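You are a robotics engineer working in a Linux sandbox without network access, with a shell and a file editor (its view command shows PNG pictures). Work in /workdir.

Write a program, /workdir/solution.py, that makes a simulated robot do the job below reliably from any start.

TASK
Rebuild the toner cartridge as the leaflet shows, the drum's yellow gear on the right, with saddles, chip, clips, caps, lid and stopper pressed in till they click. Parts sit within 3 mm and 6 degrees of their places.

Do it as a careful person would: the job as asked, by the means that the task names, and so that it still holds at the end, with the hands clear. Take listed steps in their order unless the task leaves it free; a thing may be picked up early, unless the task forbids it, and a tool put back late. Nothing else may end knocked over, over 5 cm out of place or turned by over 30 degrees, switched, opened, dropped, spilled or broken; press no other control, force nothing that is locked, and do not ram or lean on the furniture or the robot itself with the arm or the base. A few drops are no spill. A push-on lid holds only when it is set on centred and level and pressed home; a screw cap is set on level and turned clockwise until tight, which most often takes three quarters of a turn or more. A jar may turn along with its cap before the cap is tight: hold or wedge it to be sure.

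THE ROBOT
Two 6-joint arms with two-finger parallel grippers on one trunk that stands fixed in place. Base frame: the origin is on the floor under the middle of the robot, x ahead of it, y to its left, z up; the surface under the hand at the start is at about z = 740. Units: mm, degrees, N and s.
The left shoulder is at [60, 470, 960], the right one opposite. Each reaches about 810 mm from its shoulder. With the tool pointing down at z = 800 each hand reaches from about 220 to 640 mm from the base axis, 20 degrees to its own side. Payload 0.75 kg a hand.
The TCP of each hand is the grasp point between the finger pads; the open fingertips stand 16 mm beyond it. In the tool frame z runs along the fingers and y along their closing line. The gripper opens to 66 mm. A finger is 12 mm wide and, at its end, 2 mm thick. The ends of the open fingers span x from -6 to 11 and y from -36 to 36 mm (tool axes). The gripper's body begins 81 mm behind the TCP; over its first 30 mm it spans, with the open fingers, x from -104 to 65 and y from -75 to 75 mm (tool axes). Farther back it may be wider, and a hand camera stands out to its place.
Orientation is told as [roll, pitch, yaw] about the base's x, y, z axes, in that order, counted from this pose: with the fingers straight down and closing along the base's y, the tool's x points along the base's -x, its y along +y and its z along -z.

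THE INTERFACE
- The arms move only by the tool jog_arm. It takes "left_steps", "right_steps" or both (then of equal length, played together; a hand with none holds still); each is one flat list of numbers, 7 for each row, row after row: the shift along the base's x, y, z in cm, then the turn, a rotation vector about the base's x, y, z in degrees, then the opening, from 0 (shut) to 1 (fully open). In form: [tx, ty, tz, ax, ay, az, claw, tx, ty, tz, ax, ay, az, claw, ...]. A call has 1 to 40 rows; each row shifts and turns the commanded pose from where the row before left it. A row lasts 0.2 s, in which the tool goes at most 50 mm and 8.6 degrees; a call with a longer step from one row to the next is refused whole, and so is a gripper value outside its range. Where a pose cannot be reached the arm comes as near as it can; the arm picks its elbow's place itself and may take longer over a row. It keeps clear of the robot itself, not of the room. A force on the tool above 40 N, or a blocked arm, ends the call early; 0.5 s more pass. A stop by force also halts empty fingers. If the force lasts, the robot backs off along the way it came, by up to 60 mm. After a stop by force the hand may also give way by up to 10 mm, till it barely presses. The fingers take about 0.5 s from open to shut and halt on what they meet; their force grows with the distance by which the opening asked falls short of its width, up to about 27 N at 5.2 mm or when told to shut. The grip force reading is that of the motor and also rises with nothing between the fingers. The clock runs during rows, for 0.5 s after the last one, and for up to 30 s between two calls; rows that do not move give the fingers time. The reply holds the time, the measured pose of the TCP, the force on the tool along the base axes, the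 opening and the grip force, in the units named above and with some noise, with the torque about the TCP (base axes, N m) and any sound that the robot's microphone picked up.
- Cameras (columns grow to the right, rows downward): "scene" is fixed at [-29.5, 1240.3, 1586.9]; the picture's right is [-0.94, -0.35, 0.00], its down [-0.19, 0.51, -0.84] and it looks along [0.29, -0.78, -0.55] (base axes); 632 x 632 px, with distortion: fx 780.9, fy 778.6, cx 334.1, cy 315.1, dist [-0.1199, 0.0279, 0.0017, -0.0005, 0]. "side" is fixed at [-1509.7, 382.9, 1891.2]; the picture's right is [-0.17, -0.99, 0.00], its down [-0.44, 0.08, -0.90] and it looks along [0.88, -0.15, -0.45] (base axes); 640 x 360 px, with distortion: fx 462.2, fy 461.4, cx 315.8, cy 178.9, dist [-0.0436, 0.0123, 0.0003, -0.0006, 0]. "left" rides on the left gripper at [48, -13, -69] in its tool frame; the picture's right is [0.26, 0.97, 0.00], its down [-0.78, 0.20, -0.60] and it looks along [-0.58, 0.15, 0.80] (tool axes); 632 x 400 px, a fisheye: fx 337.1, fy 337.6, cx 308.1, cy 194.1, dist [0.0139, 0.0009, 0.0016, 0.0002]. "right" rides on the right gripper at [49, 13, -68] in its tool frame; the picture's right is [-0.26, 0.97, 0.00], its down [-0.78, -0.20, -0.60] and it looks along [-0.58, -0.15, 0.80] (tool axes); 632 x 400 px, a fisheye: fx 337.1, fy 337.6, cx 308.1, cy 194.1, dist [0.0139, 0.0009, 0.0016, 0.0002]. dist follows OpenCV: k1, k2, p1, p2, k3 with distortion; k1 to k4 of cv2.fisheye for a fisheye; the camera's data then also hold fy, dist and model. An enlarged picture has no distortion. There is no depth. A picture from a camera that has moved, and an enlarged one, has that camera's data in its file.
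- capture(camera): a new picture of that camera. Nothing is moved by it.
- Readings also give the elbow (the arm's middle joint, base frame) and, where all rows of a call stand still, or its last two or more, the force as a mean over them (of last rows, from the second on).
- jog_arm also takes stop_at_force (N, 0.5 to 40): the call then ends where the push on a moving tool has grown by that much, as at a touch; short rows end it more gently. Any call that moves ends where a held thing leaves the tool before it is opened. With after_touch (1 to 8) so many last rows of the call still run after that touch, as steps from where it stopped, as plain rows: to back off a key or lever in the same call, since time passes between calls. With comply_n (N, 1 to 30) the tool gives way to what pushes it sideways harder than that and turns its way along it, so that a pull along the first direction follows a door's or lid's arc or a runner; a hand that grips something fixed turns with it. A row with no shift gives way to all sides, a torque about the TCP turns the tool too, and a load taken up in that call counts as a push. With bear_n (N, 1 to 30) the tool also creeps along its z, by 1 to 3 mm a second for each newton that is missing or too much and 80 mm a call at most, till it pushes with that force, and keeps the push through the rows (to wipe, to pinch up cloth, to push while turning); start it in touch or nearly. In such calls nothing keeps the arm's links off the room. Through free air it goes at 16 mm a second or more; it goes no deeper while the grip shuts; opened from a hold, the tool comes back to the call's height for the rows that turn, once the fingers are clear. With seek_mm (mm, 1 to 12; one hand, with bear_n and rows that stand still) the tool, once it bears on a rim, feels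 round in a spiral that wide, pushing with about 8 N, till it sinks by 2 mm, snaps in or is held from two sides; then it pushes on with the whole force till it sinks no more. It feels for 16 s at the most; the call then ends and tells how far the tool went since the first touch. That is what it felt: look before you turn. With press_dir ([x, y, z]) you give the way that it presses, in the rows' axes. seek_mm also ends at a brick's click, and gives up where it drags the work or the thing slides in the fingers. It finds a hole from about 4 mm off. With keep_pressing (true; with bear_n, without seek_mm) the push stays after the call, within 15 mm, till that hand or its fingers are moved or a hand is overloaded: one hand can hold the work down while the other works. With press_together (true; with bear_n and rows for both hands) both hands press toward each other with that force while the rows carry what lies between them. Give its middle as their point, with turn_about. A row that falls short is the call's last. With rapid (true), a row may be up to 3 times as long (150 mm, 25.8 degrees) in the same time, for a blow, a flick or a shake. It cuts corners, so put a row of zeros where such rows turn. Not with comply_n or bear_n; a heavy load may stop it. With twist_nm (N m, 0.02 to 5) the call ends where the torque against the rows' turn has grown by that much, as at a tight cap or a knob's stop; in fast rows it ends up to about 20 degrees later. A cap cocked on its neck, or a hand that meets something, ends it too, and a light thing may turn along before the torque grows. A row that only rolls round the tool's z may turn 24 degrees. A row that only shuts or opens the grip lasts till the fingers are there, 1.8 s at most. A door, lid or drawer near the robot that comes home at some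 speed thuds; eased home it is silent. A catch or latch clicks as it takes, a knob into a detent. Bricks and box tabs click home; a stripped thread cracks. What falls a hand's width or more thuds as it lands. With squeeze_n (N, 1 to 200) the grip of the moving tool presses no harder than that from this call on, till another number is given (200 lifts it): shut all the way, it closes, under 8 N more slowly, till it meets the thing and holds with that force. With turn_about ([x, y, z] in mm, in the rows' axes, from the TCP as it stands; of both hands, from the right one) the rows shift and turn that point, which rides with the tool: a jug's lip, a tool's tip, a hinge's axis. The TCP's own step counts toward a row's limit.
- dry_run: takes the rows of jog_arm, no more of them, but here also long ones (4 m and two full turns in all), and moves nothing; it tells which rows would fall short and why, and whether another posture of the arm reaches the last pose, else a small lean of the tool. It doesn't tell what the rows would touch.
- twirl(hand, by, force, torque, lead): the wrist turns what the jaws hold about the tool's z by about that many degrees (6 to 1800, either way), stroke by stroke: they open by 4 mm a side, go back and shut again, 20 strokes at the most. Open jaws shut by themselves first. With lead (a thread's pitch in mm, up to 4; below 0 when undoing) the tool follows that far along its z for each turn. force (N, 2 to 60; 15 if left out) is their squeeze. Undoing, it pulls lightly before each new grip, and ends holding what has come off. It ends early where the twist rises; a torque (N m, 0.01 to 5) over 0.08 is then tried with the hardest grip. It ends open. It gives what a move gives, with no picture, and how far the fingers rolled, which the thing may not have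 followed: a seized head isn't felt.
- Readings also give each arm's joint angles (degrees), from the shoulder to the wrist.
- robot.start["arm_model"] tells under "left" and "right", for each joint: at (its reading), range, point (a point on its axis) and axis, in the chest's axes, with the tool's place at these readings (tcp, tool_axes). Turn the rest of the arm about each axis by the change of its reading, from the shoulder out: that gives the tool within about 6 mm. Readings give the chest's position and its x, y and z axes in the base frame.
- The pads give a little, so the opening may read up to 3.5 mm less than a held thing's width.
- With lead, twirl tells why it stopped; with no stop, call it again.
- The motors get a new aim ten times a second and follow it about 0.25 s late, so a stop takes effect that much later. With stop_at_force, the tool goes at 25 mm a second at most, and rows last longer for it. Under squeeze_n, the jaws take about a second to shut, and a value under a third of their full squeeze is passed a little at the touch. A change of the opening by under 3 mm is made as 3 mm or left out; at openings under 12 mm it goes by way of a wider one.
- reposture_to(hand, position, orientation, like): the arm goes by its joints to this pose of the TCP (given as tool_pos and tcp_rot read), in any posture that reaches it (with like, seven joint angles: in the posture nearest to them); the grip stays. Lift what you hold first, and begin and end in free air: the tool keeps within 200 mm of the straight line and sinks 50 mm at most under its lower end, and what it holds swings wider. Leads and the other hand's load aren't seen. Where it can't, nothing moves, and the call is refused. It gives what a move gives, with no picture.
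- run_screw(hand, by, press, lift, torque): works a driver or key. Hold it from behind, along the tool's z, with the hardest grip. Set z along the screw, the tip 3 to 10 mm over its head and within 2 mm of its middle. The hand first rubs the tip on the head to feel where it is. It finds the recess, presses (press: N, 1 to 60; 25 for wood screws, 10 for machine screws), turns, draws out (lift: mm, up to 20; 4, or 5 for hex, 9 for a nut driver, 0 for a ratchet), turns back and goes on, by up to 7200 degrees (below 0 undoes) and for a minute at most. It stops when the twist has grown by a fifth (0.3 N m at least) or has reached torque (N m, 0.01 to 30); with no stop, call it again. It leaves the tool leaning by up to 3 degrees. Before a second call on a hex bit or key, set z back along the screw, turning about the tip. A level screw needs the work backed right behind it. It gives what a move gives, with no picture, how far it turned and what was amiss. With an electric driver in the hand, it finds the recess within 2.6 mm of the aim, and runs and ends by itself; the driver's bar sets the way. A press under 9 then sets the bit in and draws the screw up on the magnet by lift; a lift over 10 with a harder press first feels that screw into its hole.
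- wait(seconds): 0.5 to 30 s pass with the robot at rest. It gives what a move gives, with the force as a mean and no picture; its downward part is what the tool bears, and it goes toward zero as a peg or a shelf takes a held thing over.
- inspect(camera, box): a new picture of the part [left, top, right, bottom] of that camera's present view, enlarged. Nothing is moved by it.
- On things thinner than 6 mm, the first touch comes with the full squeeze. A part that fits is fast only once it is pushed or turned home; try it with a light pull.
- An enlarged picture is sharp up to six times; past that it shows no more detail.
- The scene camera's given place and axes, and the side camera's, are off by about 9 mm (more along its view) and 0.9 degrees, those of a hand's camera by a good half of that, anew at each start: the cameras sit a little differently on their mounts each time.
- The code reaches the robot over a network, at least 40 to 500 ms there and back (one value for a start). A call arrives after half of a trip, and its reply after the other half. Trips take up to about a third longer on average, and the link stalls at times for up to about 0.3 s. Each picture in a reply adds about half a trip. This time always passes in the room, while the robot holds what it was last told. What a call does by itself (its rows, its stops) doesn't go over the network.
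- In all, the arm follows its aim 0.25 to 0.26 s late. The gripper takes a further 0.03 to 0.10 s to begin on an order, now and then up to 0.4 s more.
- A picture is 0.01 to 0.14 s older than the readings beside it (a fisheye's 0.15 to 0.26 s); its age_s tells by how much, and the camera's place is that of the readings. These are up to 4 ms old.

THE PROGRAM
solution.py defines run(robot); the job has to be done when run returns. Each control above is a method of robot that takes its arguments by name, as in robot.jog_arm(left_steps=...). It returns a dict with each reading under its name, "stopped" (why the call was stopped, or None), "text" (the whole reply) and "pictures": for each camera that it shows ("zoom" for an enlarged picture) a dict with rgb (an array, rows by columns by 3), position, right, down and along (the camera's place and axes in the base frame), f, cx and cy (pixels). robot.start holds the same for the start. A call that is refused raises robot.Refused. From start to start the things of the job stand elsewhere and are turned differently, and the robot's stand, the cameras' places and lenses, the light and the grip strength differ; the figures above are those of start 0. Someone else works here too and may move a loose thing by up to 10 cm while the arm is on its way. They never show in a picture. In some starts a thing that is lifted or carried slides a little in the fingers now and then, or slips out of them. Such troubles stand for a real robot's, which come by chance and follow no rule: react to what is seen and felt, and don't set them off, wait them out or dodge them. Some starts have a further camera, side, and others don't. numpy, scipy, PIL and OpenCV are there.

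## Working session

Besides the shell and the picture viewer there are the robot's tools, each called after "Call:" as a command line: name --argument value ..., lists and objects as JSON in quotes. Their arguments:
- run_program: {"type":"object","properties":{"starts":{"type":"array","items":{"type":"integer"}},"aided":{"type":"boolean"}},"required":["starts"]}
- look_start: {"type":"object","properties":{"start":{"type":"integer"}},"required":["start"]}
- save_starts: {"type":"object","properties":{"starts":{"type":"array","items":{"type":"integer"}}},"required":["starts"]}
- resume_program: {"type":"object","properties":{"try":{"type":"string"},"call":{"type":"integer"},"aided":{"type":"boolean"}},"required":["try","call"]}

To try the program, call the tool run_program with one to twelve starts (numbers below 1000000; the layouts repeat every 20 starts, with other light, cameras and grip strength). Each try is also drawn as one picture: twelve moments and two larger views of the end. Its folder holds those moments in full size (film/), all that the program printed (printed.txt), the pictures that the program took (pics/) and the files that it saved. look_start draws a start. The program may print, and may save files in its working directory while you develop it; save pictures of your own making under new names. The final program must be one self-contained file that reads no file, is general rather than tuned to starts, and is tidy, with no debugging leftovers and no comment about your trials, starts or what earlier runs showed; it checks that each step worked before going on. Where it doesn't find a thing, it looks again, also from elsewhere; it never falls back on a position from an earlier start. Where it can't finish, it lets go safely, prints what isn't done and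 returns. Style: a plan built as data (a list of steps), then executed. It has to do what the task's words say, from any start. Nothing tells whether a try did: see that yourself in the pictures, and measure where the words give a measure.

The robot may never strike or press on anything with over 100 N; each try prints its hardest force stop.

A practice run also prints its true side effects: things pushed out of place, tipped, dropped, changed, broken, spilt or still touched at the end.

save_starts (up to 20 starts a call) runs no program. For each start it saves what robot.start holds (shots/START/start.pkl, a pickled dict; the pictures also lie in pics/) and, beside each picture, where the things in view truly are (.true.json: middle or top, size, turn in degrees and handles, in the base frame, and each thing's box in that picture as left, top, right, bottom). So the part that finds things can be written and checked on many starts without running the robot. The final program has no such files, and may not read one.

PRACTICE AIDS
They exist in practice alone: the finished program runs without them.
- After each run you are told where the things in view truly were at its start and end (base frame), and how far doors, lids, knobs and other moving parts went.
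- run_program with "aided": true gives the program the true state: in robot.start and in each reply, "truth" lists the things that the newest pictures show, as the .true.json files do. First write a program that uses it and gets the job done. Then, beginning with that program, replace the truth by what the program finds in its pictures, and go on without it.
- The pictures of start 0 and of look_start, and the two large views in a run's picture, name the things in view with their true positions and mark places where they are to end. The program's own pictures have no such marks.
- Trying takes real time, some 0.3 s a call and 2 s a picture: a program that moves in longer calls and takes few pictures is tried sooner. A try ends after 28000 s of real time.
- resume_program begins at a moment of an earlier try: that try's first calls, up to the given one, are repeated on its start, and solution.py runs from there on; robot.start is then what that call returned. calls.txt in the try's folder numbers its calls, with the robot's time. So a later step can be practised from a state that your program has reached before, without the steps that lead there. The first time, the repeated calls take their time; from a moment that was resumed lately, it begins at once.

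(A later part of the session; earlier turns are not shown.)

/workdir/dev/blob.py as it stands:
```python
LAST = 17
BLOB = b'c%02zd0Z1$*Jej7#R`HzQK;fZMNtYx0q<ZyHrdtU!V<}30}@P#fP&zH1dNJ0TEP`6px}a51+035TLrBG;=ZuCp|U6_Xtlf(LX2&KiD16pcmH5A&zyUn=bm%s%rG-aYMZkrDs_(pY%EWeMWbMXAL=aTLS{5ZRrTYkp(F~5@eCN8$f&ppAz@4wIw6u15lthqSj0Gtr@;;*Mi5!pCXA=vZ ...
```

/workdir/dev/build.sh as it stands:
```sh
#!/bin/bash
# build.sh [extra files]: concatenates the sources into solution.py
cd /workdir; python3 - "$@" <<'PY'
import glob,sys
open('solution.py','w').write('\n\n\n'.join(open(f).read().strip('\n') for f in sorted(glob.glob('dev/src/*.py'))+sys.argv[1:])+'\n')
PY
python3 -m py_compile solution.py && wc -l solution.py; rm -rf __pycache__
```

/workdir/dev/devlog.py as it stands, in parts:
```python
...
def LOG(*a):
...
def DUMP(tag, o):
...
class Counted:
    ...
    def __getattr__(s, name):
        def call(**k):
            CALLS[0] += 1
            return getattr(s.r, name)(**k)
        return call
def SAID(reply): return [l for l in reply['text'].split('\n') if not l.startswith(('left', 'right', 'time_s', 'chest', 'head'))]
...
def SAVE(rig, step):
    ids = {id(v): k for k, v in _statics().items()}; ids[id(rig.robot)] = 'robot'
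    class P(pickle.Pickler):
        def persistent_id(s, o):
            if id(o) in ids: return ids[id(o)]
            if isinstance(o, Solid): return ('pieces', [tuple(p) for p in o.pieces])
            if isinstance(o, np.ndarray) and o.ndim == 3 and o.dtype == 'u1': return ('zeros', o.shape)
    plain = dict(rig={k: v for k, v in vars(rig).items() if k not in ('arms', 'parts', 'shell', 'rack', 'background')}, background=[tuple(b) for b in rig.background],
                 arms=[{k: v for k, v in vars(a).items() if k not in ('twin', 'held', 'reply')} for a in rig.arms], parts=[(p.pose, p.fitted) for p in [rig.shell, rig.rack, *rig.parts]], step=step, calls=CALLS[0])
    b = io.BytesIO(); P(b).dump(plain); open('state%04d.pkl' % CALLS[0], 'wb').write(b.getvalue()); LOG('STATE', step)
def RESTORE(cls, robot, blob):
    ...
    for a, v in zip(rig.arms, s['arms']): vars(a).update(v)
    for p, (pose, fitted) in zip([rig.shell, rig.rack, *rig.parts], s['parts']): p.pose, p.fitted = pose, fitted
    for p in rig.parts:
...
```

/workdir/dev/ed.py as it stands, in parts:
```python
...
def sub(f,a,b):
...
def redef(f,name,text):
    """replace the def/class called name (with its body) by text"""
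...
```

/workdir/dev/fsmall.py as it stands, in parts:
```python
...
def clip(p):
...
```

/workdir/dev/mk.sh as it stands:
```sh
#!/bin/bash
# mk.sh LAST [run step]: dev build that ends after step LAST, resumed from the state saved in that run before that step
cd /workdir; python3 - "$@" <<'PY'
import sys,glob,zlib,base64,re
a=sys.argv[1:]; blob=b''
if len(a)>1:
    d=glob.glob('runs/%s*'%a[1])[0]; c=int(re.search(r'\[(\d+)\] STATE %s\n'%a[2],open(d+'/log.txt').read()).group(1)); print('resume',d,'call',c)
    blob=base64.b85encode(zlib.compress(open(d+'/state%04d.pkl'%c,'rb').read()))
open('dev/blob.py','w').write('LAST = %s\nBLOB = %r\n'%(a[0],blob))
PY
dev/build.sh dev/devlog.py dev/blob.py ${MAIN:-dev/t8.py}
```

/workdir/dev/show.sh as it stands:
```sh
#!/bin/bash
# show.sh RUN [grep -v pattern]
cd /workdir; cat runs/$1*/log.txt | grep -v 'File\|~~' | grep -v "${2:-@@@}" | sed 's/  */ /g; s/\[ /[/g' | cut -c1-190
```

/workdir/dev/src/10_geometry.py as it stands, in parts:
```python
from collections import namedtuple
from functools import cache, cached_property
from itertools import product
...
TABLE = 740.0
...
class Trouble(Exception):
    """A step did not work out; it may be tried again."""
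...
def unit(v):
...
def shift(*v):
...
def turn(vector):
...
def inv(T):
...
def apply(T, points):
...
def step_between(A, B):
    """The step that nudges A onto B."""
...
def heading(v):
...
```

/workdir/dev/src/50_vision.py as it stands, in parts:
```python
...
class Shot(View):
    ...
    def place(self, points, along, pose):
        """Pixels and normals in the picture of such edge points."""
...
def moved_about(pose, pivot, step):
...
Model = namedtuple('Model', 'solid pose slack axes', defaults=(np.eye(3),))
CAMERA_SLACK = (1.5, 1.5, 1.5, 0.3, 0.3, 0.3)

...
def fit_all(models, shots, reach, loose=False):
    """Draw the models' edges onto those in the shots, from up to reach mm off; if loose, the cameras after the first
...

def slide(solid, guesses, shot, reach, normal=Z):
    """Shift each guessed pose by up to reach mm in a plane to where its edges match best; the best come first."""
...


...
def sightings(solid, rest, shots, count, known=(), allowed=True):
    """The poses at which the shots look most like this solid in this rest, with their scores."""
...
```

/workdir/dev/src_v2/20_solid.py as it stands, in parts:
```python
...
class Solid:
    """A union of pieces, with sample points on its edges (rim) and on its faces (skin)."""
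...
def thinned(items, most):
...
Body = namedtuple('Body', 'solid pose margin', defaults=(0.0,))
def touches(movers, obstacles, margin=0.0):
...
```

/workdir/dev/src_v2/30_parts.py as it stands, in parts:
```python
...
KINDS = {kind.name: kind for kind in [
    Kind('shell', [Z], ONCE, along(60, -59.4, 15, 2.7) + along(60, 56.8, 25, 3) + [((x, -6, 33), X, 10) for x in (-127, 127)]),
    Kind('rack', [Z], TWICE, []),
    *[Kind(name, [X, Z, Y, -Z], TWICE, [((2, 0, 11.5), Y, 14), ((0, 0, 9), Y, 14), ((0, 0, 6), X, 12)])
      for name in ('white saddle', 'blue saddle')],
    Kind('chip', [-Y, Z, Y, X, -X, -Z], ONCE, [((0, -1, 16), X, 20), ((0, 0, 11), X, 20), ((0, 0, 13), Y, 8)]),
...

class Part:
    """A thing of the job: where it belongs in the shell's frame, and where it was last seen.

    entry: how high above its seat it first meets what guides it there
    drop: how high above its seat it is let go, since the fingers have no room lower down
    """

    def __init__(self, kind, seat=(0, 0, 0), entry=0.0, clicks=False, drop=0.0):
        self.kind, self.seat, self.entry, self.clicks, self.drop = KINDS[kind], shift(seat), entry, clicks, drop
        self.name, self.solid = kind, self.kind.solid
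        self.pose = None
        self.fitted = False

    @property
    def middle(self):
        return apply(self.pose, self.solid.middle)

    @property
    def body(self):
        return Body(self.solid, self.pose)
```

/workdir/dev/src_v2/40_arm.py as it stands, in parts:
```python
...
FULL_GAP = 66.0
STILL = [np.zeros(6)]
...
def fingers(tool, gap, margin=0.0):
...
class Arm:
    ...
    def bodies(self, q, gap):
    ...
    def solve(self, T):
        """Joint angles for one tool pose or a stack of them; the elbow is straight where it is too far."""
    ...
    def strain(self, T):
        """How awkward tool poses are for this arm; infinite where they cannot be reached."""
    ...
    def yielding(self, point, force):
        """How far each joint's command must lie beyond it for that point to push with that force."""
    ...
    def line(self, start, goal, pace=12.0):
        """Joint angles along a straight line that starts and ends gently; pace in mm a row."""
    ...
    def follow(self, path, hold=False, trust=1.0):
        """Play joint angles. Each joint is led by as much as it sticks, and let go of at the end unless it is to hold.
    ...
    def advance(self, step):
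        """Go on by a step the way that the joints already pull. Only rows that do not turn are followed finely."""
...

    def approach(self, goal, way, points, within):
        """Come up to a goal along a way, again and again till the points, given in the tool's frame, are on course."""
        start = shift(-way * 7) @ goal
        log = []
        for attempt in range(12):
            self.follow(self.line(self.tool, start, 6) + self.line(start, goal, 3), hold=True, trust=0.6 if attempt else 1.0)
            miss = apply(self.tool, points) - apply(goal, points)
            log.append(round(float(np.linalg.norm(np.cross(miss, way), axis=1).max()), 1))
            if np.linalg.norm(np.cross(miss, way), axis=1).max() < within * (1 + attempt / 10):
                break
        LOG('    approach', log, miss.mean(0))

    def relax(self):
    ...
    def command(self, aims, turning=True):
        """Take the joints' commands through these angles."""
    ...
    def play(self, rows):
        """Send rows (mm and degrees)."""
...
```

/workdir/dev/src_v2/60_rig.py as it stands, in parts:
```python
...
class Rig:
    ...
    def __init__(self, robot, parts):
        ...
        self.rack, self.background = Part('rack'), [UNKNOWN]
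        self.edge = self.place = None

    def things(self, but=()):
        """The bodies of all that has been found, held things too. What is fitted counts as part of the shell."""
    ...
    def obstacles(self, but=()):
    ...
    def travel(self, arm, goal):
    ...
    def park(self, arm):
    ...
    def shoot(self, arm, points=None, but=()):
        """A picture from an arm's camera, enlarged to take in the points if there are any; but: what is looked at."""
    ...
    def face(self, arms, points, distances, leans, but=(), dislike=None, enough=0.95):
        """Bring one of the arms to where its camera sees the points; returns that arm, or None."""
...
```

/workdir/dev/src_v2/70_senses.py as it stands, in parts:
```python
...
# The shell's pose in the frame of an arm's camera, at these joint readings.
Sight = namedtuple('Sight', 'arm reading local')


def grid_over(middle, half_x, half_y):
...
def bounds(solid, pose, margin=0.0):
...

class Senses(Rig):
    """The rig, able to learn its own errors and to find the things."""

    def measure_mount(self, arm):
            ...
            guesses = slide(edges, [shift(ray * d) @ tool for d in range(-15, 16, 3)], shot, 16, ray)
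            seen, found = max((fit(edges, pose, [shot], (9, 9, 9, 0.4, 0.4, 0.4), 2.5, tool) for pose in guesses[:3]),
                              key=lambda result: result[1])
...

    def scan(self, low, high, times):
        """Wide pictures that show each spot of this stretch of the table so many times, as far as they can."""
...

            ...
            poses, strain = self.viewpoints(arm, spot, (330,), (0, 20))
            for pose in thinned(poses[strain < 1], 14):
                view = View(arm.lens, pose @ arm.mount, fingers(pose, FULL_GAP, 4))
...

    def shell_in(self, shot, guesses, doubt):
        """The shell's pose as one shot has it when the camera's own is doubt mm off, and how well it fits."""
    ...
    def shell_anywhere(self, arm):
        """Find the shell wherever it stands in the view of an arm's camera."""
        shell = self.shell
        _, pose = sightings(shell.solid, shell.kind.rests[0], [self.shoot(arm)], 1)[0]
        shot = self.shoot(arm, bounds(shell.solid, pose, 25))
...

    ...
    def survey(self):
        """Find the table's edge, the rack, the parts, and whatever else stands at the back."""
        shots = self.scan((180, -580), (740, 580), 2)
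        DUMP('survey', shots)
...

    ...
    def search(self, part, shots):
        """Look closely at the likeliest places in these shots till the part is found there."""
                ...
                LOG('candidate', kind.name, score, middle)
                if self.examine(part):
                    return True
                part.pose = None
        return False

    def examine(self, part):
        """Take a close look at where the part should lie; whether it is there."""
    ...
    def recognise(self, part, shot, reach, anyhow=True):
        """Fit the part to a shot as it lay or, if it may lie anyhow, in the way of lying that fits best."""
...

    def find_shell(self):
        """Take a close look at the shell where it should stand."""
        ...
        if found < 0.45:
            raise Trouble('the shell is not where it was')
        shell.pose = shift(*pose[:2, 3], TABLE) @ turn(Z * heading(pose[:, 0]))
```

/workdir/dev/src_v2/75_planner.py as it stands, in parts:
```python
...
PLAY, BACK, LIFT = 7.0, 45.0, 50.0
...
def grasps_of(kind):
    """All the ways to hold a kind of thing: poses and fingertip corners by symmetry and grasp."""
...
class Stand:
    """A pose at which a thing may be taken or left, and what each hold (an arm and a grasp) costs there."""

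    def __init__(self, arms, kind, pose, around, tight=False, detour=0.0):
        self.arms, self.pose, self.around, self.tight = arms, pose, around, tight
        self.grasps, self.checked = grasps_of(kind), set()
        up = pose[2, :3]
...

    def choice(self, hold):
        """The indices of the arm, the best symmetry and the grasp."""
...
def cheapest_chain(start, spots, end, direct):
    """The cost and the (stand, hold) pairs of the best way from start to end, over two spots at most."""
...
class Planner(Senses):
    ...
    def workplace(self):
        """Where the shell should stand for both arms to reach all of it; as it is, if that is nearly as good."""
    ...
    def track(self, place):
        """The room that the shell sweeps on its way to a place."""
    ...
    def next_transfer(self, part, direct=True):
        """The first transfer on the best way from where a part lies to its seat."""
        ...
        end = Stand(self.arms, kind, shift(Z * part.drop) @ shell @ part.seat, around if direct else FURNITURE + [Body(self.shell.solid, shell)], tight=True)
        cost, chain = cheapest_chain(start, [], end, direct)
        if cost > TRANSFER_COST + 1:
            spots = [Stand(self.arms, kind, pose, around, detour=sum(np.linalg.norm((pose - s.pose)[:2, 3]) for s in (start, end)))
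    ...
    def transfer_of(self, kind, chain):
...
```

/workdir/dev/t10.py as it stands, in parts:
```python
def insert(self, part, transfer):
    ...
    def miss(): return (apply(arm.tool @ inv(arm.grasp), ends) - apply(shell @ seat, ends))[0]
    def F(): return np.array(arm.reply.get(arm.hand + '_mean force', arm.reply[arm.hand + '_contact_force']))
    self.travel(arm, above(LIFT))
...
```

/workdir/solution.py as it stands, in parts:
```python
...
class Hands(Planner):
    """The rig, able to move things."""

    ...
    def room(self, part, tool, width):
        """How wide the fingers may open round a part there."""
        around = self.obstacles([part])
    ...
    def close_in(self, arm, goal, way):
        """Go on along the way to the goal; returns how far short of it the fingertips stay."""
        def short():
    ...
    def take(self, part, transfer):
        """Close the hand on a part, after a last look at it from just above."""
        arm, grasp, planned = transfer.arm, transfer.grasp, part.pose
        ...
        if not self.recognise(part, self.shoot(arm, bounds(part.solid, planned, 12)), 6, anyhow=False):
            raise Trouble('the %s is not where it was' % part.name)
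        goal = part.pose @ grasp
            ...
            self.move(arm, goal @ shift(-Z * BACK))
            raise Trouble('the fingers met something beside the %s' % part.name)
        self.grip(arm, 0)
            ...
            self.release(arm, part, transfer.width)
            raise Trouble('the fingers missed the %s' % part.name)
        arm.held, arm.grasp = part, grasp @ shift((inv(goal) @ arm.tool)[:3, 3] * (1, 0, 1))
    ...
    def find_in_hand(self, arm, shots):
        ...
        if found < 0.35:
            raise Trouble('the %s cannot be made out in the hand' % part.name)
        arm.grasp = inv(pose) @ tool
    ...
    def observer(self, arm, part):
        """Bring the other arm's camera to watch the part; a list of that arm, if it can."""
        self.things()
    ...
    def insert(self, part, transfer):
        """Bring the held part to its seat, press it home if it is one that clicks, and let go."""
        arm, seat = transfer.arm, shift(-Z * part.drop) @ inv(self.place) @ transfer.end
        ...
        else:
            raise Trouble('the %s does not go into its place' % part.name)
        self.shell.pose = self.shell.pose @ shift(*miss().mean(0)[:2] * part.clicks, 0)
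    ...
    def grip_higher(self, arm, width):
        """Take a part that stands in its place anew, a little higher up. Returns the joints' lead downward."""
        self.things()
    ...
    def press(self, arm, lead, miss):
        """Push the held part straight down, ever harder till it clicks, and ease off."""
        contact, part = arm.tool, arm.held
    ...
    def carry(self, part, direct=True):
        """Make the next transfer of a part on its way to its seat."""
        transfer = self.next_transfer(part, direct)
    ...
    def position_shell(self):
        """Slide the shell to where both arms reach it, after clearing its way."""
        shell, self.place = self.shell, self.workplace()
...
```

View /workdir/runs/034_start16/film.png

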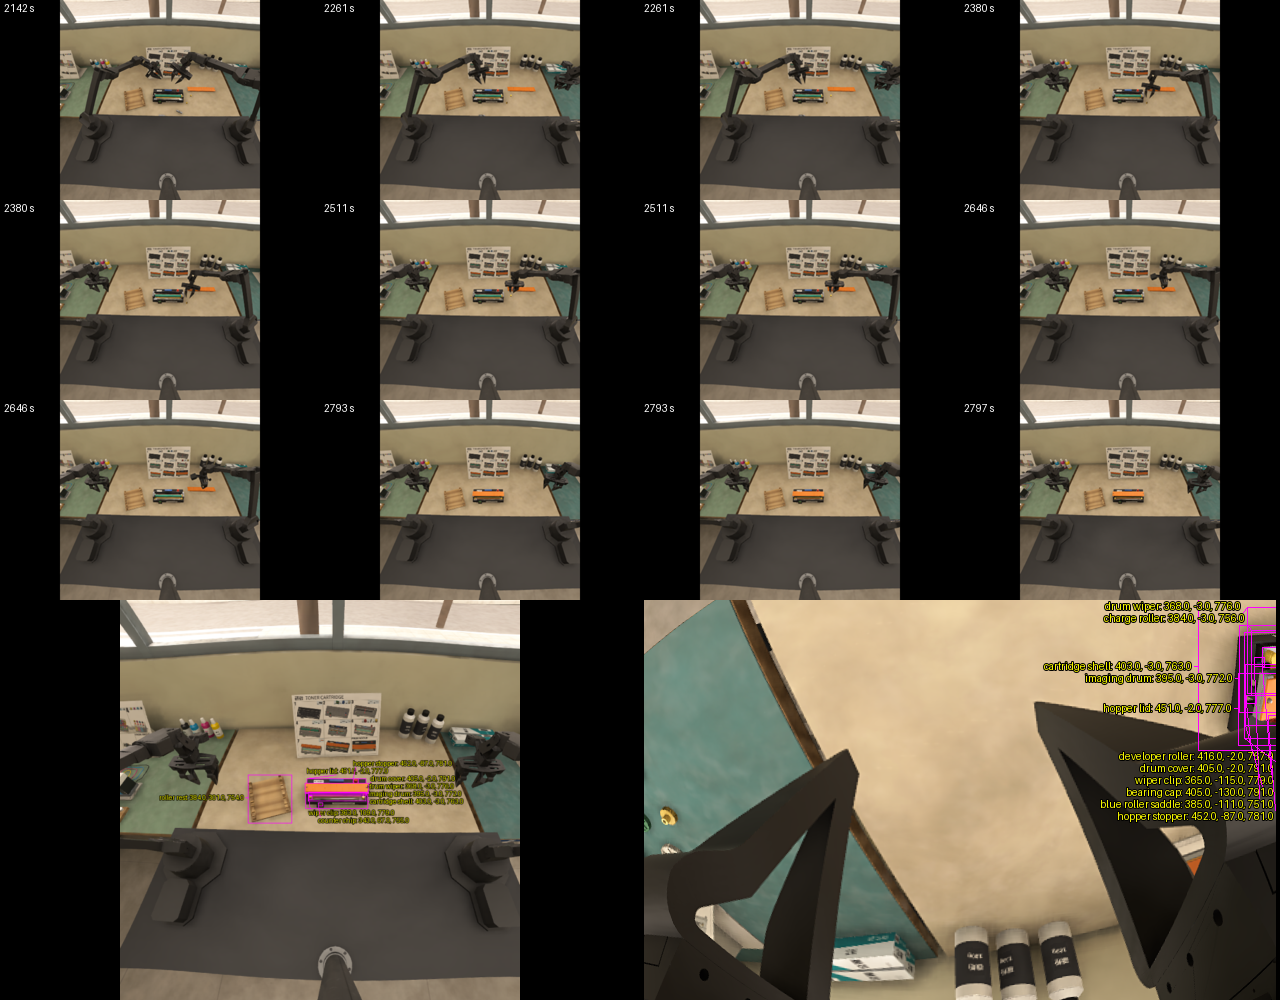

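```bash
cd /workdir; dev/show.sh 034 'approach\|close in' | head -120
```

```text
[644] workplace [411.13 -3.47 740. ] [411.13 -3.47 740. ]
[644] plan cap 3.57 L(213,44,up0)45°w52=1.7 L(401,-130,up2)45°w52=1.9
[650] recognise cap 0.79 0.03 [221.33 44.81 747. ] [1. 0. -0.] 2 [0.79 0.78]
[650] take cap left 64 [-2.13 -0.34 0.99 -0. 0.04 -5.11]
[653] gripped 51.1 52 [-0.62 -0.18 -0.52 -0.19 -0.15 -0.13]
[655] in hand cap 0.88 [-0.67 0.34 0.6 0.21 -1.04 -0.05] 51.1
[659] shell 0.64 [0.64 0.38 0.64] [-0.53 0.49 0.72 0.03 -0.02 -0.05]
[659] in hand cap 0.55 [-0.44 0.16 1.05 -0.06 0.54 0. ] 51.1
[661] observer True
[663] shell 0.64 [0.64 0.66 0.58] [0.11 0. 0.32 0.01 0.02 -0.06]
[663] shell 0.65 [0.65 0.65 0.44] [-0.79 -1.18 -0.11 0.06 0.02 0.13]
[663] in hand cap 0.63 [0.85 -0.73 -1.49 -0.18 -0.76 -0.2 ] 51.1
[665] down (0, 0) [0.15 0.22 6.02 0.15 0.22 6.02] []
[666] press 4 [-0.14 -0.16 2.42] [2.4 -3.4 2.2] 51.1 []
[667] press 8 [-0.33 -0.5 1.14] [-1. 1.6 9.5] 51.1 []
[668] press 12 [-0.22 -0.21 0.08] [2.2 -3.1 13.1] 51.1 ['heard: snap']
[669] eased [-0.72 -0.49 0.24 -0.72 -0.49 0.24] []
[674] shell 0.6 [0.6 0.62 0.6 ] [0.42 0.23 0.49 -0.02 0.07 -0.01]
[674] shell 0.69 [0.69 0.69 0.41] [-0.6 -1.47 -0.12 0.06 0.04 0.17]
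[674] seated 0.83 [-0.07 -0.19 0.04 0.04 0.53 -0.21]
[676] find shell 0.75 [0.37 -0.36 0.79 -0.03 0.13 0.03]
[676] STATE 15
[676] workplace [411.02 -2.37 740. ] [411.02 -2.37 740. ]
[676] plan clip 1.33 R(342,-164,up2)30°w13=0.6 R(363,110,up2)30°w13=0.8
[680] recognise clip 0.91 0.98 [342.71 -164.74 746.85] [-0. 0. 1.] 2 [0.91 0.91]
[680] take clip right 25 [0.42 -0.1 0.18 -0. 0.02 2.23]
[684] gripped 11.9 13 [0.39 0.59 0.45 -0.03 0.29 0.09]
[686] in hand clip 1.0 [0.5 0.14 -0.03 0.02 0.2 -0.11] 11.9
[690] shell 0.6 [0.6 0.59 0.6 ] [-0.61 -0.45 0.49 0.05 -0.01 0.09]
[690] in hand clip 0.8 [0.27 0.01 -0.25 -0.04 0.35 -0. ] 11.9
[693] observer True
[695] shell 0.66 [0.66 0.67 0.67] [-0.16 -0.06 0.45 0.04 -0.03 0.07]
[695] shell 0.65 [0.65 0.65 0.66] [-0.09 0.31 -0.14 -0.02 -0.03 -0. ]
[695] in hand clip 0.78 [-0.61 -0.15 1.35 -0.15 -2.11 -0.08] 11.9
[698] down (0, 0) [-0.08 -0.49 7.92 -0.08 -0.49 7.92] []
[699] press 4 [2.28 -1.84 1.77] [-0.7 -1.9 3.1] 11.9 []
[700] press 8 [1.56 -1.63 1.15] [-0.6 -2.2 12. ] 11.9 []
[701] press 12 [1.83 -1.81 0.93] [-1. -1.2 13.7] 11.9 []
[702] press 16 [1.53 -2.12 0.13] [3.4 8.9 15.9] 11.9 ['heard: snap']
[703] eased [1.83 -1.61 0.63 1.83 -1.61 0.63] []
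[708] shell 0.81 [0.81 0.78 0.77] [1.67 0.43 0.39 0.04 -0.01 0.74]
[708] shell 0.64 [0.64 0.65 0.62] [0.9 0.68 -0.44 -0.09 -0.08 0.47]
[708] seated 0.77 [-0.12 0.52 0.54 -0.41 -0.51 -0.06]
[711] find shell 0.59 [0.01 0.35 0.62 -0.02 0.41 -0.39]
[711] STATE 16
[711] workplace [410.31 -3.92 740. ] [410.31 -3.92 740. ]
[711] plan clip 0.1 R(420,-209,up2)0°w13=0.1 R(361,-115,up2)0°w13=0.1
[716] recognise clip 0.95 0.99 [419.97 -209.7 746.79] [-0. 0. 1.] -2 [0.95 0.95]
[716] take clip right 25 [-0.2 0.02 0.15 0. -0.01 -2.56]
[719] gripped 11.9 13 [-0.27 0.81 -0.92 -0.08 0.2 0.37]
[721] in hand clip 0.86 [-0.19 0.01 0.59 -0.16 -1.3 0. ] 11.9
[724] shell 0.65 [0.65 0.63 0.63] [-0.25 0.16 0.25 -0.01 0.01 0.18]
[724] in hand clip 0.81 [0.11 -0.14 0.26 -0.36 0.16 -0.01] 11.9
[727] observer True
[729] shell 0.56 [0.56 0.54 0.55] [-0.94 -0.74 -0.28 0.04 0.01 0.32]
[729] shell 0.64 [0.59 0.64 0.57] [0.77 -1.1 -0.19 0.04 0.01 -0.33]
[729] in hand clip 0.81 [-0.39 0.07 0.66 -0.07 -0.43 -0. ] 11.9
[733] down (0, 0) [0.02 0.07 5.87 0.02 0.07 5.87] []
[734] press 4 [0.57 -0.37 3.39] [2.8 2. 2.5] 11.9 []
[735] press 8 [0.53 -0.5 2.48] [-2. -0.9 8.6] 11.9 []
[736] press 12 [0.43 -0.5 1.98] [-2.7 -2. 15.3] 11.9 []
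[737] press 16 [0.33 -0.6 1.88] [-2. -0.4 18.1] 11.9 []
[738] press 20 [0.35 -0.56 1.59] [-2.5 -1.4 21.7] 11.9 []
[739] press 24 [0.35 -0.47 1.39] [-2.5 -0.1 24.4] 11.9 []
[740] press 28 [0.14 -0.35 1. ] [1. 2.7 28.6] 11.9 []
[741] press 32 [0.24 -0.35 0.9 ] [-1.8 -1. 31. ] 11.9 []
[742] press 36 [0.14 -0.25 0.6 ] [-0.1 2. 36.3] 11.9 []
[743] eased [0.43 -0.21 1.41 0.43 -0.21 1.41] []
[748] higher [0.05 0.69 2.9 -0.02 -0.1 0.38] 11.5
[749] press 4 [0.43 -0.21 1.31] [1.8 2.4 6.8] 11.5 []
[750] press 8 [0.45 -0.37 1.22] [-1.1 -0.5 8.5] 11.5 []
[751] press 12 [0.35 -0.37 0.92] [1.5 2.3 14.6] 11.5 []
[752] press 16 [0.21 -0.5 -0.19] [1. 1.6 17.4] 11.5 ['heard: snap']
[753] eased [0.41 -0.5 0.11 0.41 -0.5 0.11] []
[758] shell 0.61 [0.61 0.61 0.42] [-0.69 -0.02 -0.1 -0. -0.01 0.11]
[758] shell 0.6 [0.6 0.48 0.6 ] [1.03 -2. 0.05 -0.02 0.01 -0.06]
[758] seated 0.72 [1.38 0.22 -1.73 -0.77 -2.45 0.13]
[760] find shell 0.66 [1.69 0.4 0.5 -0.13 0.51 -0.26]
[760] STATE 17
[760] workplace [409.61 -4.52 740. ] [409.61 -4.52 740. ]
[760] plan cover 0.16 R(497,-323,up2)8°w48=0.1 R(401,-4,up2)8°w48=0.1
[765] recognise cover 1.0 1.0 [498.95 -321.28 743.63] [0. -0. 1.] -90 [1. 1.]
[765] take cover right 60 [1.06 1.86 -0.51 -0. 0.03 -0.03]
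[768] gripped 47.2 48 [2.5 0.61 0.59 0.16 -0.22 0.18]
[770] in hand cover 0.97 [-0.06 -0.02 0.25 -0.5 -0.03 0.07] 47.2
[774] shell 0.64 [0.64 0.63 0.48] [-0.45 -1.17 -0.23 0.02 0.04 0.16]
[774] in hand cover 0.96 [-0.31 0.06 -0.14 0.09 0.13 0.09] 47.2
[777] observer True
[779] shell 0.72 [0.72 0.72 0.72] [-0.02 -0.1 0.57 0.05 0.06 0.09]
[779] shell 0.72 [0.72 0.64 0.64] [0.24 -0.31 1.11 -0.08 0.05 -0.13]
[779] in hand cover 0.92 [1.4 -0.02 0.34 0.43 -0.47 -0.09] 47.2
[781] down (0, 0) [-2.44 1.25 4.18 -2.41 1.83 8. ] []
[782] more [-2.58 0.74 3.24 -2.54 1.72 7.54]
[785] shell 0.73 [0.73 0.72 0.51] [-0.04 0.22 0.06 0.09 0.02 0.09]
[785] shell 0.7 [0.7 0.7 0.7] [0.19 0.28 0.59 -0.09 0.06 -0.09]
[785] in hand cover 0.92 [-0.19 0.08 -0.32 -0.06 0.61 -0. ] 47.2
[785] rests [-1.5 0.63 2.56 -1.42 1.48 8.84]
[788] shell 0.7 [0.7 0.47 0.29] [0.76 0.8 0.04 0.13 0.01 -0.04]
[788] shell 0.72 [0.72 0.73 0.72] [-0.08 0.29 0.48 -0.05 0.02 -0.12]
[788] in hand cover 0.88 [-0.07 -0.09 0.37 0.37 -0.14 0.05] 47.2
[791] down (0, 0) [-1.04 0.54 3.44 -1.04 0.07 5.15] []
[792] more [-1.05 0.55 3.26 -1.04 0.12 4.95]
[795] shell 0.77 [0.77 0.42 0.76] [-0.26 -0.14 0.18 0.03 0.04 0.01]
[795] shell 0.67 [0.67 0.67 0.67] [-0.37 -0.18 0.57 -0.12 0.03 0.04]
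[795] in hand cover 0.95 [0.15 0.17 -0.7 -0.58 0.95 0.01] 47.2
[795] rests [-0.52 0.13 2.07 -0.47 0.03 7.19]
[798] shell 0.81 [0.81 0.8 0.81] [-0.06 -0.27 -0.24 0.02 0.02 0.03]
[798] shell 0.72 [0.72 0.72 0.72] [-0.03 0.24 0.54 -0.08 0.01 0.05]
[798] in hand cover 0.94 [0. -0.14 0.42 0.19 -0.11 0.03] 47.2
[802] down (1, 0) [-1.18 0.56 1.6 -1.18 -0.28 2.85] []
[803] more [-1.02 0.76 0.18 -1.01 -0.09 1.89]
[806] shell 0.73 [0.73 0.71 0.42] [0.21 0.5 0.13 0. 0.02 -0.08]
[806] shell 0.67 [0.67 0.68 0.68] [0.07 0.74 0.56 -0.15 0.02 -0.05]
[806] in hand cover 0.98 [-0.09 0.11 -0.4 -0.16 -0.62 0.01] 47.2
[806] rests [-0.7 0.74 1.86 -0.7 0.09 1.12]
[811] shell 0.72 [0.72 0.73 0.74] [-0.1 -0.1 -0.03 0.02 0.06 0.07]
[811] shell 0.66 [0.66 0.65 0.59] [-0.02 0.55 0.47 -0.16 0.01 0.13]
[811] seated 0.98 [-0.71 0.56 1.28 0.08 -0.3 0.07]
[813] find shell 0.66 [1.04 0.68 0.44 0.39 0.94 -0.14]
[813] STATE 18
```

```bash
cd /workdir; export OMP_NUM_THREADS=1 OPENBLAS_NUM_THREADS=1
cat > /tmp/e1.py <<'EOF'
exec(open('/workdir/dev/ed.py').read())
sub('10','from functools import cache, cached_property','from functools import cache, cached_property, partial')
# ---- parts
redef('30','Part','''
class Part:
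    """A thing of the job: where it belongs in the shell's frame, and where it was last seen.

    entry: how high above its seat it first meets what guides it there
    push: the most force in N with which it is pressed till it clicks; none for a part that is only laid in
    drop: how high above its seat it is let go, since the fingers have no room lower down
    """

    def __init__(self, kind, seat=(0, 0, 0), entry=0.0, push=0, drop=0.0):
        self.kind, self.seat, self.entry, self.push, self.drop = KINDS[kind], shift(seat), entry, push, drop
        self.name, self.solid = kind, self.kind.solid
        self.ends = np.array([self.solid.middle + X * k * self.solid.high[0] * self.kind.long for k in (-1, 1)])
        self.pose = None
        self.sure = self.fitted = False
        self.failed = []

    @property
    def middle(self):
        return apply(self.pose, self.solid.middle)

    @property
    def body(self):
        return Body(self.solid, self.pose)
''')
# ---- arm
redef('40','approach','''
    def approach(self, goal, way, points, within):
        """Come up to a goal along a way, again and again till the points, given in the tool's frame, are on course."""
        start = shift(-way * 7) @ goal
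        for attempt in range(12):
            self.follow(self.line(self.tool, start, 6) + self.line(start, goal, 3), hold=True, trust=0.6 if attempt else 1.0)
            miss = np.linalg.norm(np.cross(apply(self.tool, points) - apply(goal, points), way), axis=1).max()
            if miss < within * (1 + attempt / 10):
                break
        LOG('    approach', attempt + 1, miss)
''')
# ---- vision
sub('50','''def slide(solid,''','''def best_fit(model, guesses, shots, reach):
    """The best of the fits from the model's own pose and from other guesses; its own wins a near tie."""
    fits = [fit_all([model._replace(pose=pose)], shots, reach)[0] for pose in [model.pose, *guesses]]
    LOG('      fits', np.array([found for _, found in fits]))
    return fits[np.argmax([found + 0.03 * (k == 0) for k, (_, found) in enumerate(fits)])]


def slide(solid,''')
sub('50','CAMERA_SLACK = (1.5, 1.5, 1.5, 0.3, 0.3, 0.3)','CAMERA_SLACK = (2, 2, 2, 0.4, 0.4, 0.4)')
# ---- rig
sub('60',"        self.edge = self.place = None\n","        self.edge = self.place = None\n        self.random = np.random.default_rng(0)\n")
# ---- senses
sub('70',"(9, 9, 9, 0.4, 0.4, 0.4), 2.5, tool)","(9, 9, 9, 0.4, 0.4, 0.4), 2.5)")
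sub('70',"for pose in thinned(poses[strain < 1], 14):","for pose in self.random.permutation(poses[strain < 1])[:14]:")
sub('70',"[self.shoot(arm)], 1)[0]","[self.shoot(arm, but=[shell])], 1)[0]")
sub('70',"shots = self.scan((180, -580), (740, 580), 2)","shots = self.scan(*WORKTOP, 2)")
sub('70',"Sight = namedtuple('Sight', 'arm reading local')\n","Sight = namedtuple('Sight', 'arm reading local')\nWORKTOP = np.array([(180, -580), (740, 580)])\n")
sub('70','''                if self.examine(part):
                    return True
''','''                if self.examine(part):
                    part.sure = True
                    return True
''')
redef('70','find_shell','''
    def locate(self, part):
        """Find a part again: round about where it was, then all over the table."""
        near = [] if part.pose is None else [np.clip(part.middle[:2] + np.outer((-1, 1), np.full(2, 110 + part.solid.radius)), *WORKTOP)]
        if not any(self.search(part, self.scan(*stretch, 2)) for stretch in [*near, WORKTOP]):
            raise Trouble('the %s is nowhere to be seen' % part.name)

    def find_shell(self):
        """Take a close look at the shell where it should stand or, failing that, where wide pictures suggest."""
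        shell = self.shell
        for attempt in range(3):
            if attempt:
                shell.pose = sightings(shell.solid, shell.kind.rests[0], self.scan((250, -330), (680, 330), 1), 1)[0][1]
            shell.pose = flat(shell.pose)
            arm = self.face(self.arms, apply(shell.pose, grid_over(Z * 25, 120, 55)), (260, 320), (0, 15, 30) if attempt else (0, 15), [shell])
            if arm:
                pose, found = (self.shell_anywhere(arm) if attempt else
                               self.shell_in(self.shoot(arm, bounds(shell.solid, shell.pose, 20)), [shell.pose], 10))
                LOG('find shell', found, step_between(shell.pose, pose))
                if found > 0.5:
                    shell.pose, shell.sure = flat(pose), True
                    return
        raise Trouble('the shell is nowhere to be seen')

    def catch_up(self):
        """Find whatever may not be where it was last seen."""
        if not self.shell.sure:
            self.find_shell()
        for part in self.parts:
            if not part.sure and not part.fitted:
                self.locate(part)
''')
sub('70','''class Senses(Rig):''','''def flat(pose):
    """The pose set level on the table."""
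    return shift(*pose[:2, 3], TABLE) @ turn(Z * heading(pose[:, 0]))


class Senses(Rig):''')
# ---- planner
sub('75','''    def __init__(self, arms, kind, pose, around, tight=False, detour=0.0):
        self.arms, self.pose, self.around, self.tight = arms, pose, around, tight
        self.grasps, self.checked = grasps_of(kind), set()''','''    def __init__(self, arms, kind, pose, around, tight=False, detour=0.0):
        self.arms, self.pose, self.around, self.tight = arms, pose, around, tight
        self.grasps, self.checked = grasps_of(kind), set()''')
sub('75','''    def choice(self, hold):''','''    def shun(self, transfers):
        """Make holds dear that are like those of these transfers."""
        for transfer in transfers:
            apart = np.linalg.norm((self.grasps.poses - transfer.grasp) / (1, 1, 1, 30), axis=(-2, -1)).min(0)
            self.costs[self.arms.index(transfer.arm)] += np.exp(-(apart / 0.6) ** 2)
        self.best = self.costs.min(1).ravel()

    def choice(self, hold):''')
sub('75',"        cost, chain = cheapest_chain(start, [], end, direct)\n","        for stand in (start, end):\n            stand.shun(part.failed)\n        cost, chain = cheapest_chain(start, [], end, direct)\n")
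EOF
python3 /tmp/e1.py
cat > dev/src/80_hands.py <<'EOF'
# ---------------------------------------------------------------- taking, leaving and fitting

TIP = np.array([[3, 0, 14.0]])
# Where beside its seat, as the pictures have it, a part is tried in turn.
TRIES = [(0, 0), (0, 0), (1, 0), (-1, 0), (0, 1), (0, -1)]


class Hands(Planner):
    """The rig, able to move things."""
    under_way = None

    def grip(self, arm, opening):
        arm.opening = opening
        arm.play(STILL * 3)

    def room(self, part, tool, width):
        """How wide the fingers may open round a part there."""
        around = self.obstacles([part])
        return min(FULL_GAP, width + next((play for play in (12, 9, 7, 5) if not touches(fingers(tool, width + play), around, 1)), 3.5))

    def move(self, arm, goal, pace=8.0):
        arm.follow(arm.line(arm.tool, goal, pace))

    def close_in(self, arm, goal, way):
        """Go on along the way to the goal; returns how far short of it the fingertips stay."""
        def short():
            return (apply(goal, TIP) - apply(arm.tool, TIP))[0] @ way

        arm.advance(way * short())
        if 1 < short() < 3:
            arm.advance(way * short())
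        LOG('    close in', short(), (apply(arm.tool, TIP) - apply(goal, TIP))[0])
        return short()

    def take(self, part, transfer):
        """Close the hand on a part, after a last look at it from just above."""
        arm, grasp, planned = transfer.arm, transfer.grasp, part.pose
        self.park(arm.twin)
        arm.opening, part.sure = self.room(part, planned @ grasp, transfer.width), False
        self.travel(arm, planned @ grasp @ shift(-Z * BACK))
        if not self.recognise(part, self.shoot(arm, bounds(part.solid, planned, 12)), 6, anyhow=False):
            raise Trouble('the %s is not where it was' % part.name)
        goal = part.pose @ grasp
        LOG('  take', part.name, arm.hand, arm.opening, step_between(planned @ grasp, goal))
        arm.approach(goal @ shift(-Z * 20), goal[:3, 2], TIP, 0.9)
        if self.close_in(arm, goal, goal[:3, 2]) > 3:
            arm.relax()
            raise Trouble('the fingers met something beside the %s' % part.name)
        self.grip(arm, 0)
        LOG('    gripped', arm.gap, transfer.width, step_between(goal, arm.tool))
        if not transfer.width - 3.5 < arm.gap < transfer.width + 2:
            self.release(arm, part, max(arm.gap, transfer.width))
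            raise Trouble('the fingers missed the %s' % part.name)
        arm.held, arm.grasp = part, grasp @ shift((inv(goal) @ arm.tool)[:3, 3] * (1, 0, 1))

    def release(self, arm, part, width):
        self.things()
        arm.held = None
        self.grip(arm, self.room(part, arm.tool, width))
        self.move(arm, arm.tool @ shift(-Z * 15), 4)
        self.move(arm, arm.tool @ shift(Z * (15 - BACK)))

    def in_hand(self, arm, shots):
        """A model of the held part as the shots have it between the fingers, where it may have slid or turned."""
        part, tool = arm.held, arm.tool
        model = Model(part.solid, tool @ inv(arm.grasp), (2.5, 0.7, 1.5, 1.5, 4, 1.5), tool[:3, :3])
        pose, found = best_fit(model, [], shots, 3)
        LOG('    in hand', part.name, found, step_between(inv(tool) @ model.pose @ shift(part.solid.middle), inv(tool) @ pose @ shift(part.solid.middle)), arm.gap)
        DUMP('hand', [(part.name, shot, model.pose, pose) for shot in shots])
        return model._replace(pose=pose) if found > 0.35 else model

    def check_grasp(self, arm):
        self.things()
        shot = self.shoot(arm, bounds(arm.held.solid, arm.held.pose, 8))
        arm.grasp = inv(self.in_hand(arm, [shot]).pose) @ arm.tool

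    def put_down(self, part, transfer):
        arm = transfer.arm
        self.travel(arm, shift(Z * LIFT) @ transfer.end @ arm.grasp)
        self.check_grasp(arm)
        goal = transfer.end @ arm.grasp
        arm.approach(shift(Z * 9) @ goal, -Z, TIP, 3)
        self.close_in(arm, shift(-Z) @ goal, -Z)
        self.release(arm, part, transfer.width)
        part.pose, part.sure = shift(*(part.middle - apply(transfer.end, part.solid.middle))[:2], 0) @ transfer.end, True

    def watch(self, part, eyes, model_of):
        """Look at a part at the shell from these arms, and fit the shell and a model of the part to their shots.
        Sets the shell's pose as the first camera has it; returns the part's pose and the share of its edges found."""
        self.things()
        shell = Model(self.shell.solid, self.shell.pose, (4, 4, 0.7, 0.2, 0.2, 1))
        turned = [moved_about(shell.pose, self.shell.middle, np.r_[0, 0, 0, Z * angle]) for angle in (-1.5, 0, 1.5)]
        shots = [self.shoot(eye, bounds(part.solid, part.pose, 14 if part.kind.long else 36)) for eye in eyes]
        seen = [best_fit(shell, slide(shell.solid, turned, shot, 10)[:2], [shot], 2.5)[0] for shot in shots]
        LOG('    shell', *[step_between(shell.pose, pose) for pose in seen])
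        DUMP('shell', [('shell', shot, shell.pose, pose) for shot, pose in zip(shots, seen)])
        for shot, pose in zip(shots, seen):
            shot.camera = seen[0] @ inv(pose) @ shot.camera
        (pose, found), result = fit_all([shell._replace(pose=seen[0]), model_of(shots)], shots, 2, loose=True)
        LOG('    joint', found, result[1], step_between(shell.pose, pose))
        if found < 0.4:
            raise Trouble('the shell is not where it was')
        self.shell.pose = pose
        return result

    def watch_held(self, arm, eyes):
        pose, found = self.watch(arm.held, eyes, partial(self.in_hand, arm))
        if found < 0.35:
            raise Trouble('the %s cannot be made out in the hand' % arm.held.name)
        arm.grasp = inv(pose) @ arm.tool

    def observer(self, arm, part):
        """Bring the other arm's camera to watch the part; a list of that arm, if it can."""
        self.things()
        own = unit(part.middle - (arm.tool @ arm.mount)[:3, 3])

        def alike(other, poses):
            return 2 * (unit(part.middle - (poses @ other.mount)[:, :3, 3]) @ own) ** 2

        ends = part.solid.skin[np.abs(part.solid.skin[:, 0]) > 85] if part.kind.long else part.solid.skin
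        top = apply(part.pose, thinned(ends, 24))
        other = self.face([arm.twin], top, (260, 320) if part.kind.long else (170, 230, 290), (15, 30, 45), [part], alike, 0.8)
        LOG('    observer', other is not None)
        return [other] if other else []

    def insert(self, part, transfer):
        """Bring the held part to its seat, press it home if it is one that clicks, and let go."""
        arm, seat = transfer.arm, shift(-Z * part.drop) @ inv(self.place) @ transfer.end
        self.shell.sure = False

        def above(height, aside=(0, 0)):
            return self.shell.pose @ shift(*aside, height) @ seat @ arm.grasp

        def miss():
            return apply(inv(self.shell.pose) @ arm.tool @ inv(arm.grasp), part.ends) - apply(seat, part.ends)

        def check_room():
            low = above(part.drop + 4)
            if arm.strain(low) == np.inf or touches(arm.bodies(arm.solve(low), arm.gap), self.obstacles([part])):
                raise Trouble('the %s sits askew in the fingers' % part.name)

        self.travel(arm, above(LIFT + part.drop))
        self.watch_held(arm, [arm])
        check_room()
        self.move(arm, above(part.entry + 11), 6)
        eyes = [arm] + self.observer(arm, part)
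        for aside in TRIES:
            self.watch_held(arm, eyes)
            check_room()
            arm.approach(above(part.entry + 3.5, aside), -Z, apply(inv(arm.grasp), part.ends), 0.8 if part.kind.long else 0.6)
            lead, arm.clicked = arm.aim - arm.angles, False
            arm.advance(-Z * (miss()[:, 2].mean() - (part.entry - 3 if part.push else part.drop - 0.5)))
            LOG('  down', aside, miss().ravel())
            if part.push:
                self.press(arm, lead)
                LOG('  pressed', arm.clicked, miss().ravel())
                if not arm.clicked and miss()[:, 2].max() < part.entry - 2.5:
                    self.press(arm, self.grip_higher(arm, transfer.width))
                    LOG('  pressed', arm.clicked, miss().ravel())
            else:
                if miss()[:, 2].mean() > part.drop + 1:
                    arm.advance(-Z * min(miss()[:, 2].mean() - part.drop, 4))
                arm.relax()
                self.watch_held(arm, eyes)
                LOG('  rests', miss().ravel())
            if arm.clicked if part.push else miss()[:, 2].max() < (part.entry + part.drop) / 2:
                break
            self.move(arm, shift(Z * (part.entry + 11 - miss()[:, 2].min())) @ arm.tool, 4)
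        else:
            raise Trouble('the %s does not go into its place' % part.name)
        if part.push:
            self.shell.pose = self.shell.pose @ shift(*miss().mean(0)[:2], 0)
            self.merge(part)
        self.release(arm, part, transfer.width)
        if not part.push:
            self.check_seat(part, seat, eyes)
            self.merge(part)

    def check_seat(self, part, seat, eyes):
        """See that a part that was only laid in has sunk into its seat at both ends."""
        def lying(shots):
            model = Model(part.solid, self.shell.pose @ seat, (2, 2, 2, 3, 3, 3))
            raised = [self.shell.pose @ moved_about(seat, apply(seat, part.solid.middle), np.r_[0, 0, (a + b) / 2, 0, np.degrees((a - b) / 250), 0])
                      for a, b in product((0, part.entry / 2, part.entry), repeat=2) if a or b]
            return model._replace(pose=best_fit(model, raised, shots, 3)[0])

        part.pose = self.shell.pose @ seat
        part.pose, found = self.watch(part, eyes, lying)
        miss = apply(inv(self.shell.pose) @ part.pose, part.ends) - apply(seat, part.ends)
        LOG('  seated', found, miss.ravel())
        part.sure = found > 0.5
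        if not part.sure or np.linalg.norm(miss, axis=1).max() > 2.5:
            raise Trouble('the %s has not sunk into its seat' % part.name)

    def merge(self, part):
        """From now on the part counts as a piece of the shell."""
        part.fitted = True
        self.shell.solid = Solid(self.shell.solid.pieces + [p._replace(a=apply(part.seat, p.a), b=apply(part.seat, p.b))
                                                            for p in part.solid.pieces], 1.5)

    def grip_higher(self, arm, width):
        """Take a part that stands in its place anew, a little higher up. Returns the joints' lead downward."""
        self.things()
        part, tool = arm.held, arm.tool
        self.grip(arm, self.room(part, tool, width))
        arm.approach(shift(Z * 3) @ tool, -Z, TIP, 1.0)
        lead = arm.aim - arm.angles
        self.grip(arm, 0)
        arm.grasp = inv(part.pose) @ arm.tool
        LOG('    higher', step_between(tool, arm.tool), arm.gap)
        return lead

    def press(self, arm, lead):
        """Push the held part straight down, ever harder till it clicks, and ease off."""
        contact, part = arm.tool, arm.held
        for force in range(4, part.push + 1, 4):
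            if arm.clicked:
                break
            self.things()
            level = shift(Z * (arm.tool - contact)[2, 3]) @ contact
            arm.command([arm.solve(level) + lead + arm.yielding(part.middle, -Z * force)] * 3)
            LOG('    press', force, (apply(arm.tool, TIP) - apply(contact, TIP))[0], np.array(arm.reply[arm.hand + '_contact_force']), arm.gap)
        arm.relax()

    def carry(self, part, direct=True):
        """Make the next transfer of a part on its way to its seat."""
        transfer = self.next_transfer(part, direct)
        self.under_way = part, transfer
        self.take(part, transfer)
        self.move(transfer.arm, shift(Z * LIFT) @ transfer.arm.tool, 6)
        self.check_grasp(transfer.arm)
        (self.insert if transfer.final else self.put_down)(part, transfer)
        self.under_way = None

    def position_shell(self):
        """Slide the shell to where both arms reach it, after clearing its way."""
        shell, self.place = self.shell, self.workplace()
        LOG('workplace', shell.pose[:3, 3], self.place[:3, 3])
        if self.place is shell.pose:
            return
        for part in self.parts:
            if not part.fitted and touches([part.body], self.track(self.place), 10):
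                self.carry(part, direct=False)
        around = self.obstacles([shell])
        start, end = (Stand(self.arms, shell.kind, pose, around + [Body(shell.solid, pose)]) for pose in (shell.pose, self.place))
        start.shun(shell.failed)
        _, chain = cheapest_chain(start, [], end, True)
        if chain:
            transfer = self.transfer_of(shell.kind, chain)
            self.under_way = shell, transfer
            self.take(shell, transfer)
            self.move(transfer.arm, self.place @ transfer.grasp, 6)
            self.release(transfer.arm, shell, transfer.width)
            self.under_way = None
            self.find_shell()
        self.place = shell.pose

    def install(self, part):
        """Bring a part into its seat, by way of the table if it has to be taken anew."""
        for _ in range(4):
            if not part.fitted:
                self.catch_up()
                self.position_shell()
                self.carry(part)
        if not part.fitted:
            raise Trouble('the %s does not come to lie as it should' % part.name)

    def recover(self):
        """After trouble: put back what is still held, and draw the hands up from the table."""
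        part, transfer = self.under_way or (None, None)
        for arm in self.arms:
            self.grip(arm, arm.opening)
            if arm.held and (arm.gap < 0.6 or part is self.shell or part.fitted):
                self.release(arm, part, transfer.width)
            if apply(arm.tool, TIP)[0, 2] < TABLE + 70:
                self.move(arm, shift(Z * LIFT) @ arm.tool if arm.held else arm.tool @ shift(-Z * BACK), 6)
        if part:
            if transfer.arm.held:
                self.put_down(part, transfer._replace(end=transfer.start))
            part.failed.append(transfer)
        self.under_way, self.shell.sure = None, False

    def withdraw(self):
        for arm in self.arms:
            self.park(arm)
EOF
cat > dev/src/90_plan.py <<'EOF'
# ---------------------------------------------------------------- the job

Step = namedtuple('Step', 'name action tries')


def leaflet():
    """The parts in the leaflet's order, each with its seat in the shell."""
    return [
        Part('chip', (-69.85, -69.05, 4), entry=8, push=24),
        Part('white saddle', (-108, -27.95, 4), entry=5, push=28),
        Part('blue saddle', (108, -27.95, 4), entry=5, push=28),
        Part('charge roller', (0, -27.95, 16.5), entry=8.5),
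        Part('developer roller', (0, 4.15, 27), entry=20),
        Part('drum', (0, -16.9, 32), entry=20, drop=5),
        Part('auger', (0, 39.2, 16), entry=19, drop=6),
        Part('lid', (0, 38.7, 27), entry=5, push=36),
        Part('wiper', (0, -48.5, 29.8), entry=11.2),
        Part('stopper', (85, 38.7, 30), entry=6, push=32),
        Part('cap', (-127.5, -8.35, 40.2), entry=7, push=24),
        Part('cap', (127.5, -8.35, 40.2), entry=7, push=24),
        Part('clip', (-112, -48.5, 31.8), entry=9.2, push=28),
        Part('clip', (112, -48.5, 31.8), entry=9.2, push=28),
        Part('cover', (0, -8.35, 45.8), entry=7.6),
    ]


def plan_for(hands):
    return [Step('calibrate the arms on the shell', hands.calibrate, 3),
            Step('look the table over', hands.survey, 3),
            *[Step('fit the ' + part.name, partial(hands.install, part), 8) for part in hands.parts],
            Step('draw the hands back', hands.withdraw, 3)]


def succeeds(step, hands):
    """Try a step till it works, recovering after each trouble."""
    for attempt in range(step.tries):
        try:
            if attempt:
                hands.recover()
            step.action()
            return True
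        except (Trouble, hands.robot.Refused, np.linalg.LinAlgError) as trouble:
            print('%s: %s' % (step.name, trouble))
    return False


def execute(plan, hands):
    for k, step in enumerate(plan):
        if not succeeds(step, hands):
            succeeds(Step('let go', hands.recover, 3), hands)
            succeeds(plan[-1], hands)
            print('Not done: %s.' % ', '.join(rest.name for rest in plan[k:]))
            return
    print('The cartridge is rebuilt.')


def run(robot):
    hands = Hands(robot, leaflet())
    execute(plan_for(hands), hands)
EOF
cat > dev/t8.py <<'EOF'
import builtins
def print(*a):
    LOG('TROUBLE' if ':' in str(a[0]) else 'END', *a)
    if not str(a[0]).startswith('fit'): builtins.print(str(a[0])[:100])
def run(robot):
    t = time.process_time(); robot = Counted(robot)
    r, first = RESTORE(Hands, robot, zlib.decompress(base64.b85decode(BLOB))) if BLOB else (Hands(robot, leaflet()), 0)
    def wrap(k, step):
        def action():
            LOG('STEP', k, step.name); step.action(); SAVE(r, k + 1)
        return step._replace(action=action)
    plan = [wrap(k, s) for k, s in enumerate(plan_for(r))]
    try: execute(plan[first:LAST + 1] + plan[max(LAST + 1, len(plan) - 1):], r)
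    except Exception: LOG('CRASH', traceback.format_exc()[-900:]); builtins.print(traceback.format_exc()[-300:])
    LOG('cpu', time.process_time() - t)
EOF
python3 - <<'EOF'
s=open('/workdir/dev/devlog.py').read()
s=s.replace("""            return getattr(s.r, name)(**k)
""","""            reply = getattr(s.r, name)(**k)
            said = SAID(reply) if name == 'jog_arm' else None
            if said: LOG('    SAID', said)
            return reply
""")
s=s.replace("parts=[(p.pose, p.fitted) for p in","parts=[(p.pose, p.fitted, p.sure) for p in").replace("for p, (pose, fitted) in zip([rig.shell, rig.rack, *rig.parts], s['parts']): p.pose, p.fitted = pose, fitted","for p, v in zip([rig.shell, rig.rack, *rig.parts], s['parts']): p.pose, p.fitted, p.sure = v")
s=s.replace("if k not in ('arms', 'parts', 'shell', 'rack', 'background')","if k not in ('arms', 'parts', 'shell', 'rack', 'background', 'under_way')")
open('/workdir/dev/devlog.py','w').write(s)
EOF
dev/mk.sh 17; grep -n "clicks" dev/src/*
```

```text
1807 solution.py
dev/src/30_parts.py:130:    push: the most force in N with which it is pressed till it clicks; none for a part that is only laid in
dev/src/80_hands.py:127:        """Bring the held part to its seat, press it home if it is one that clicks, and let go."""
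dev/src/80_hands.py:214:        """Push the held part straight down, ever harder till it clicks, and ease off."""
```

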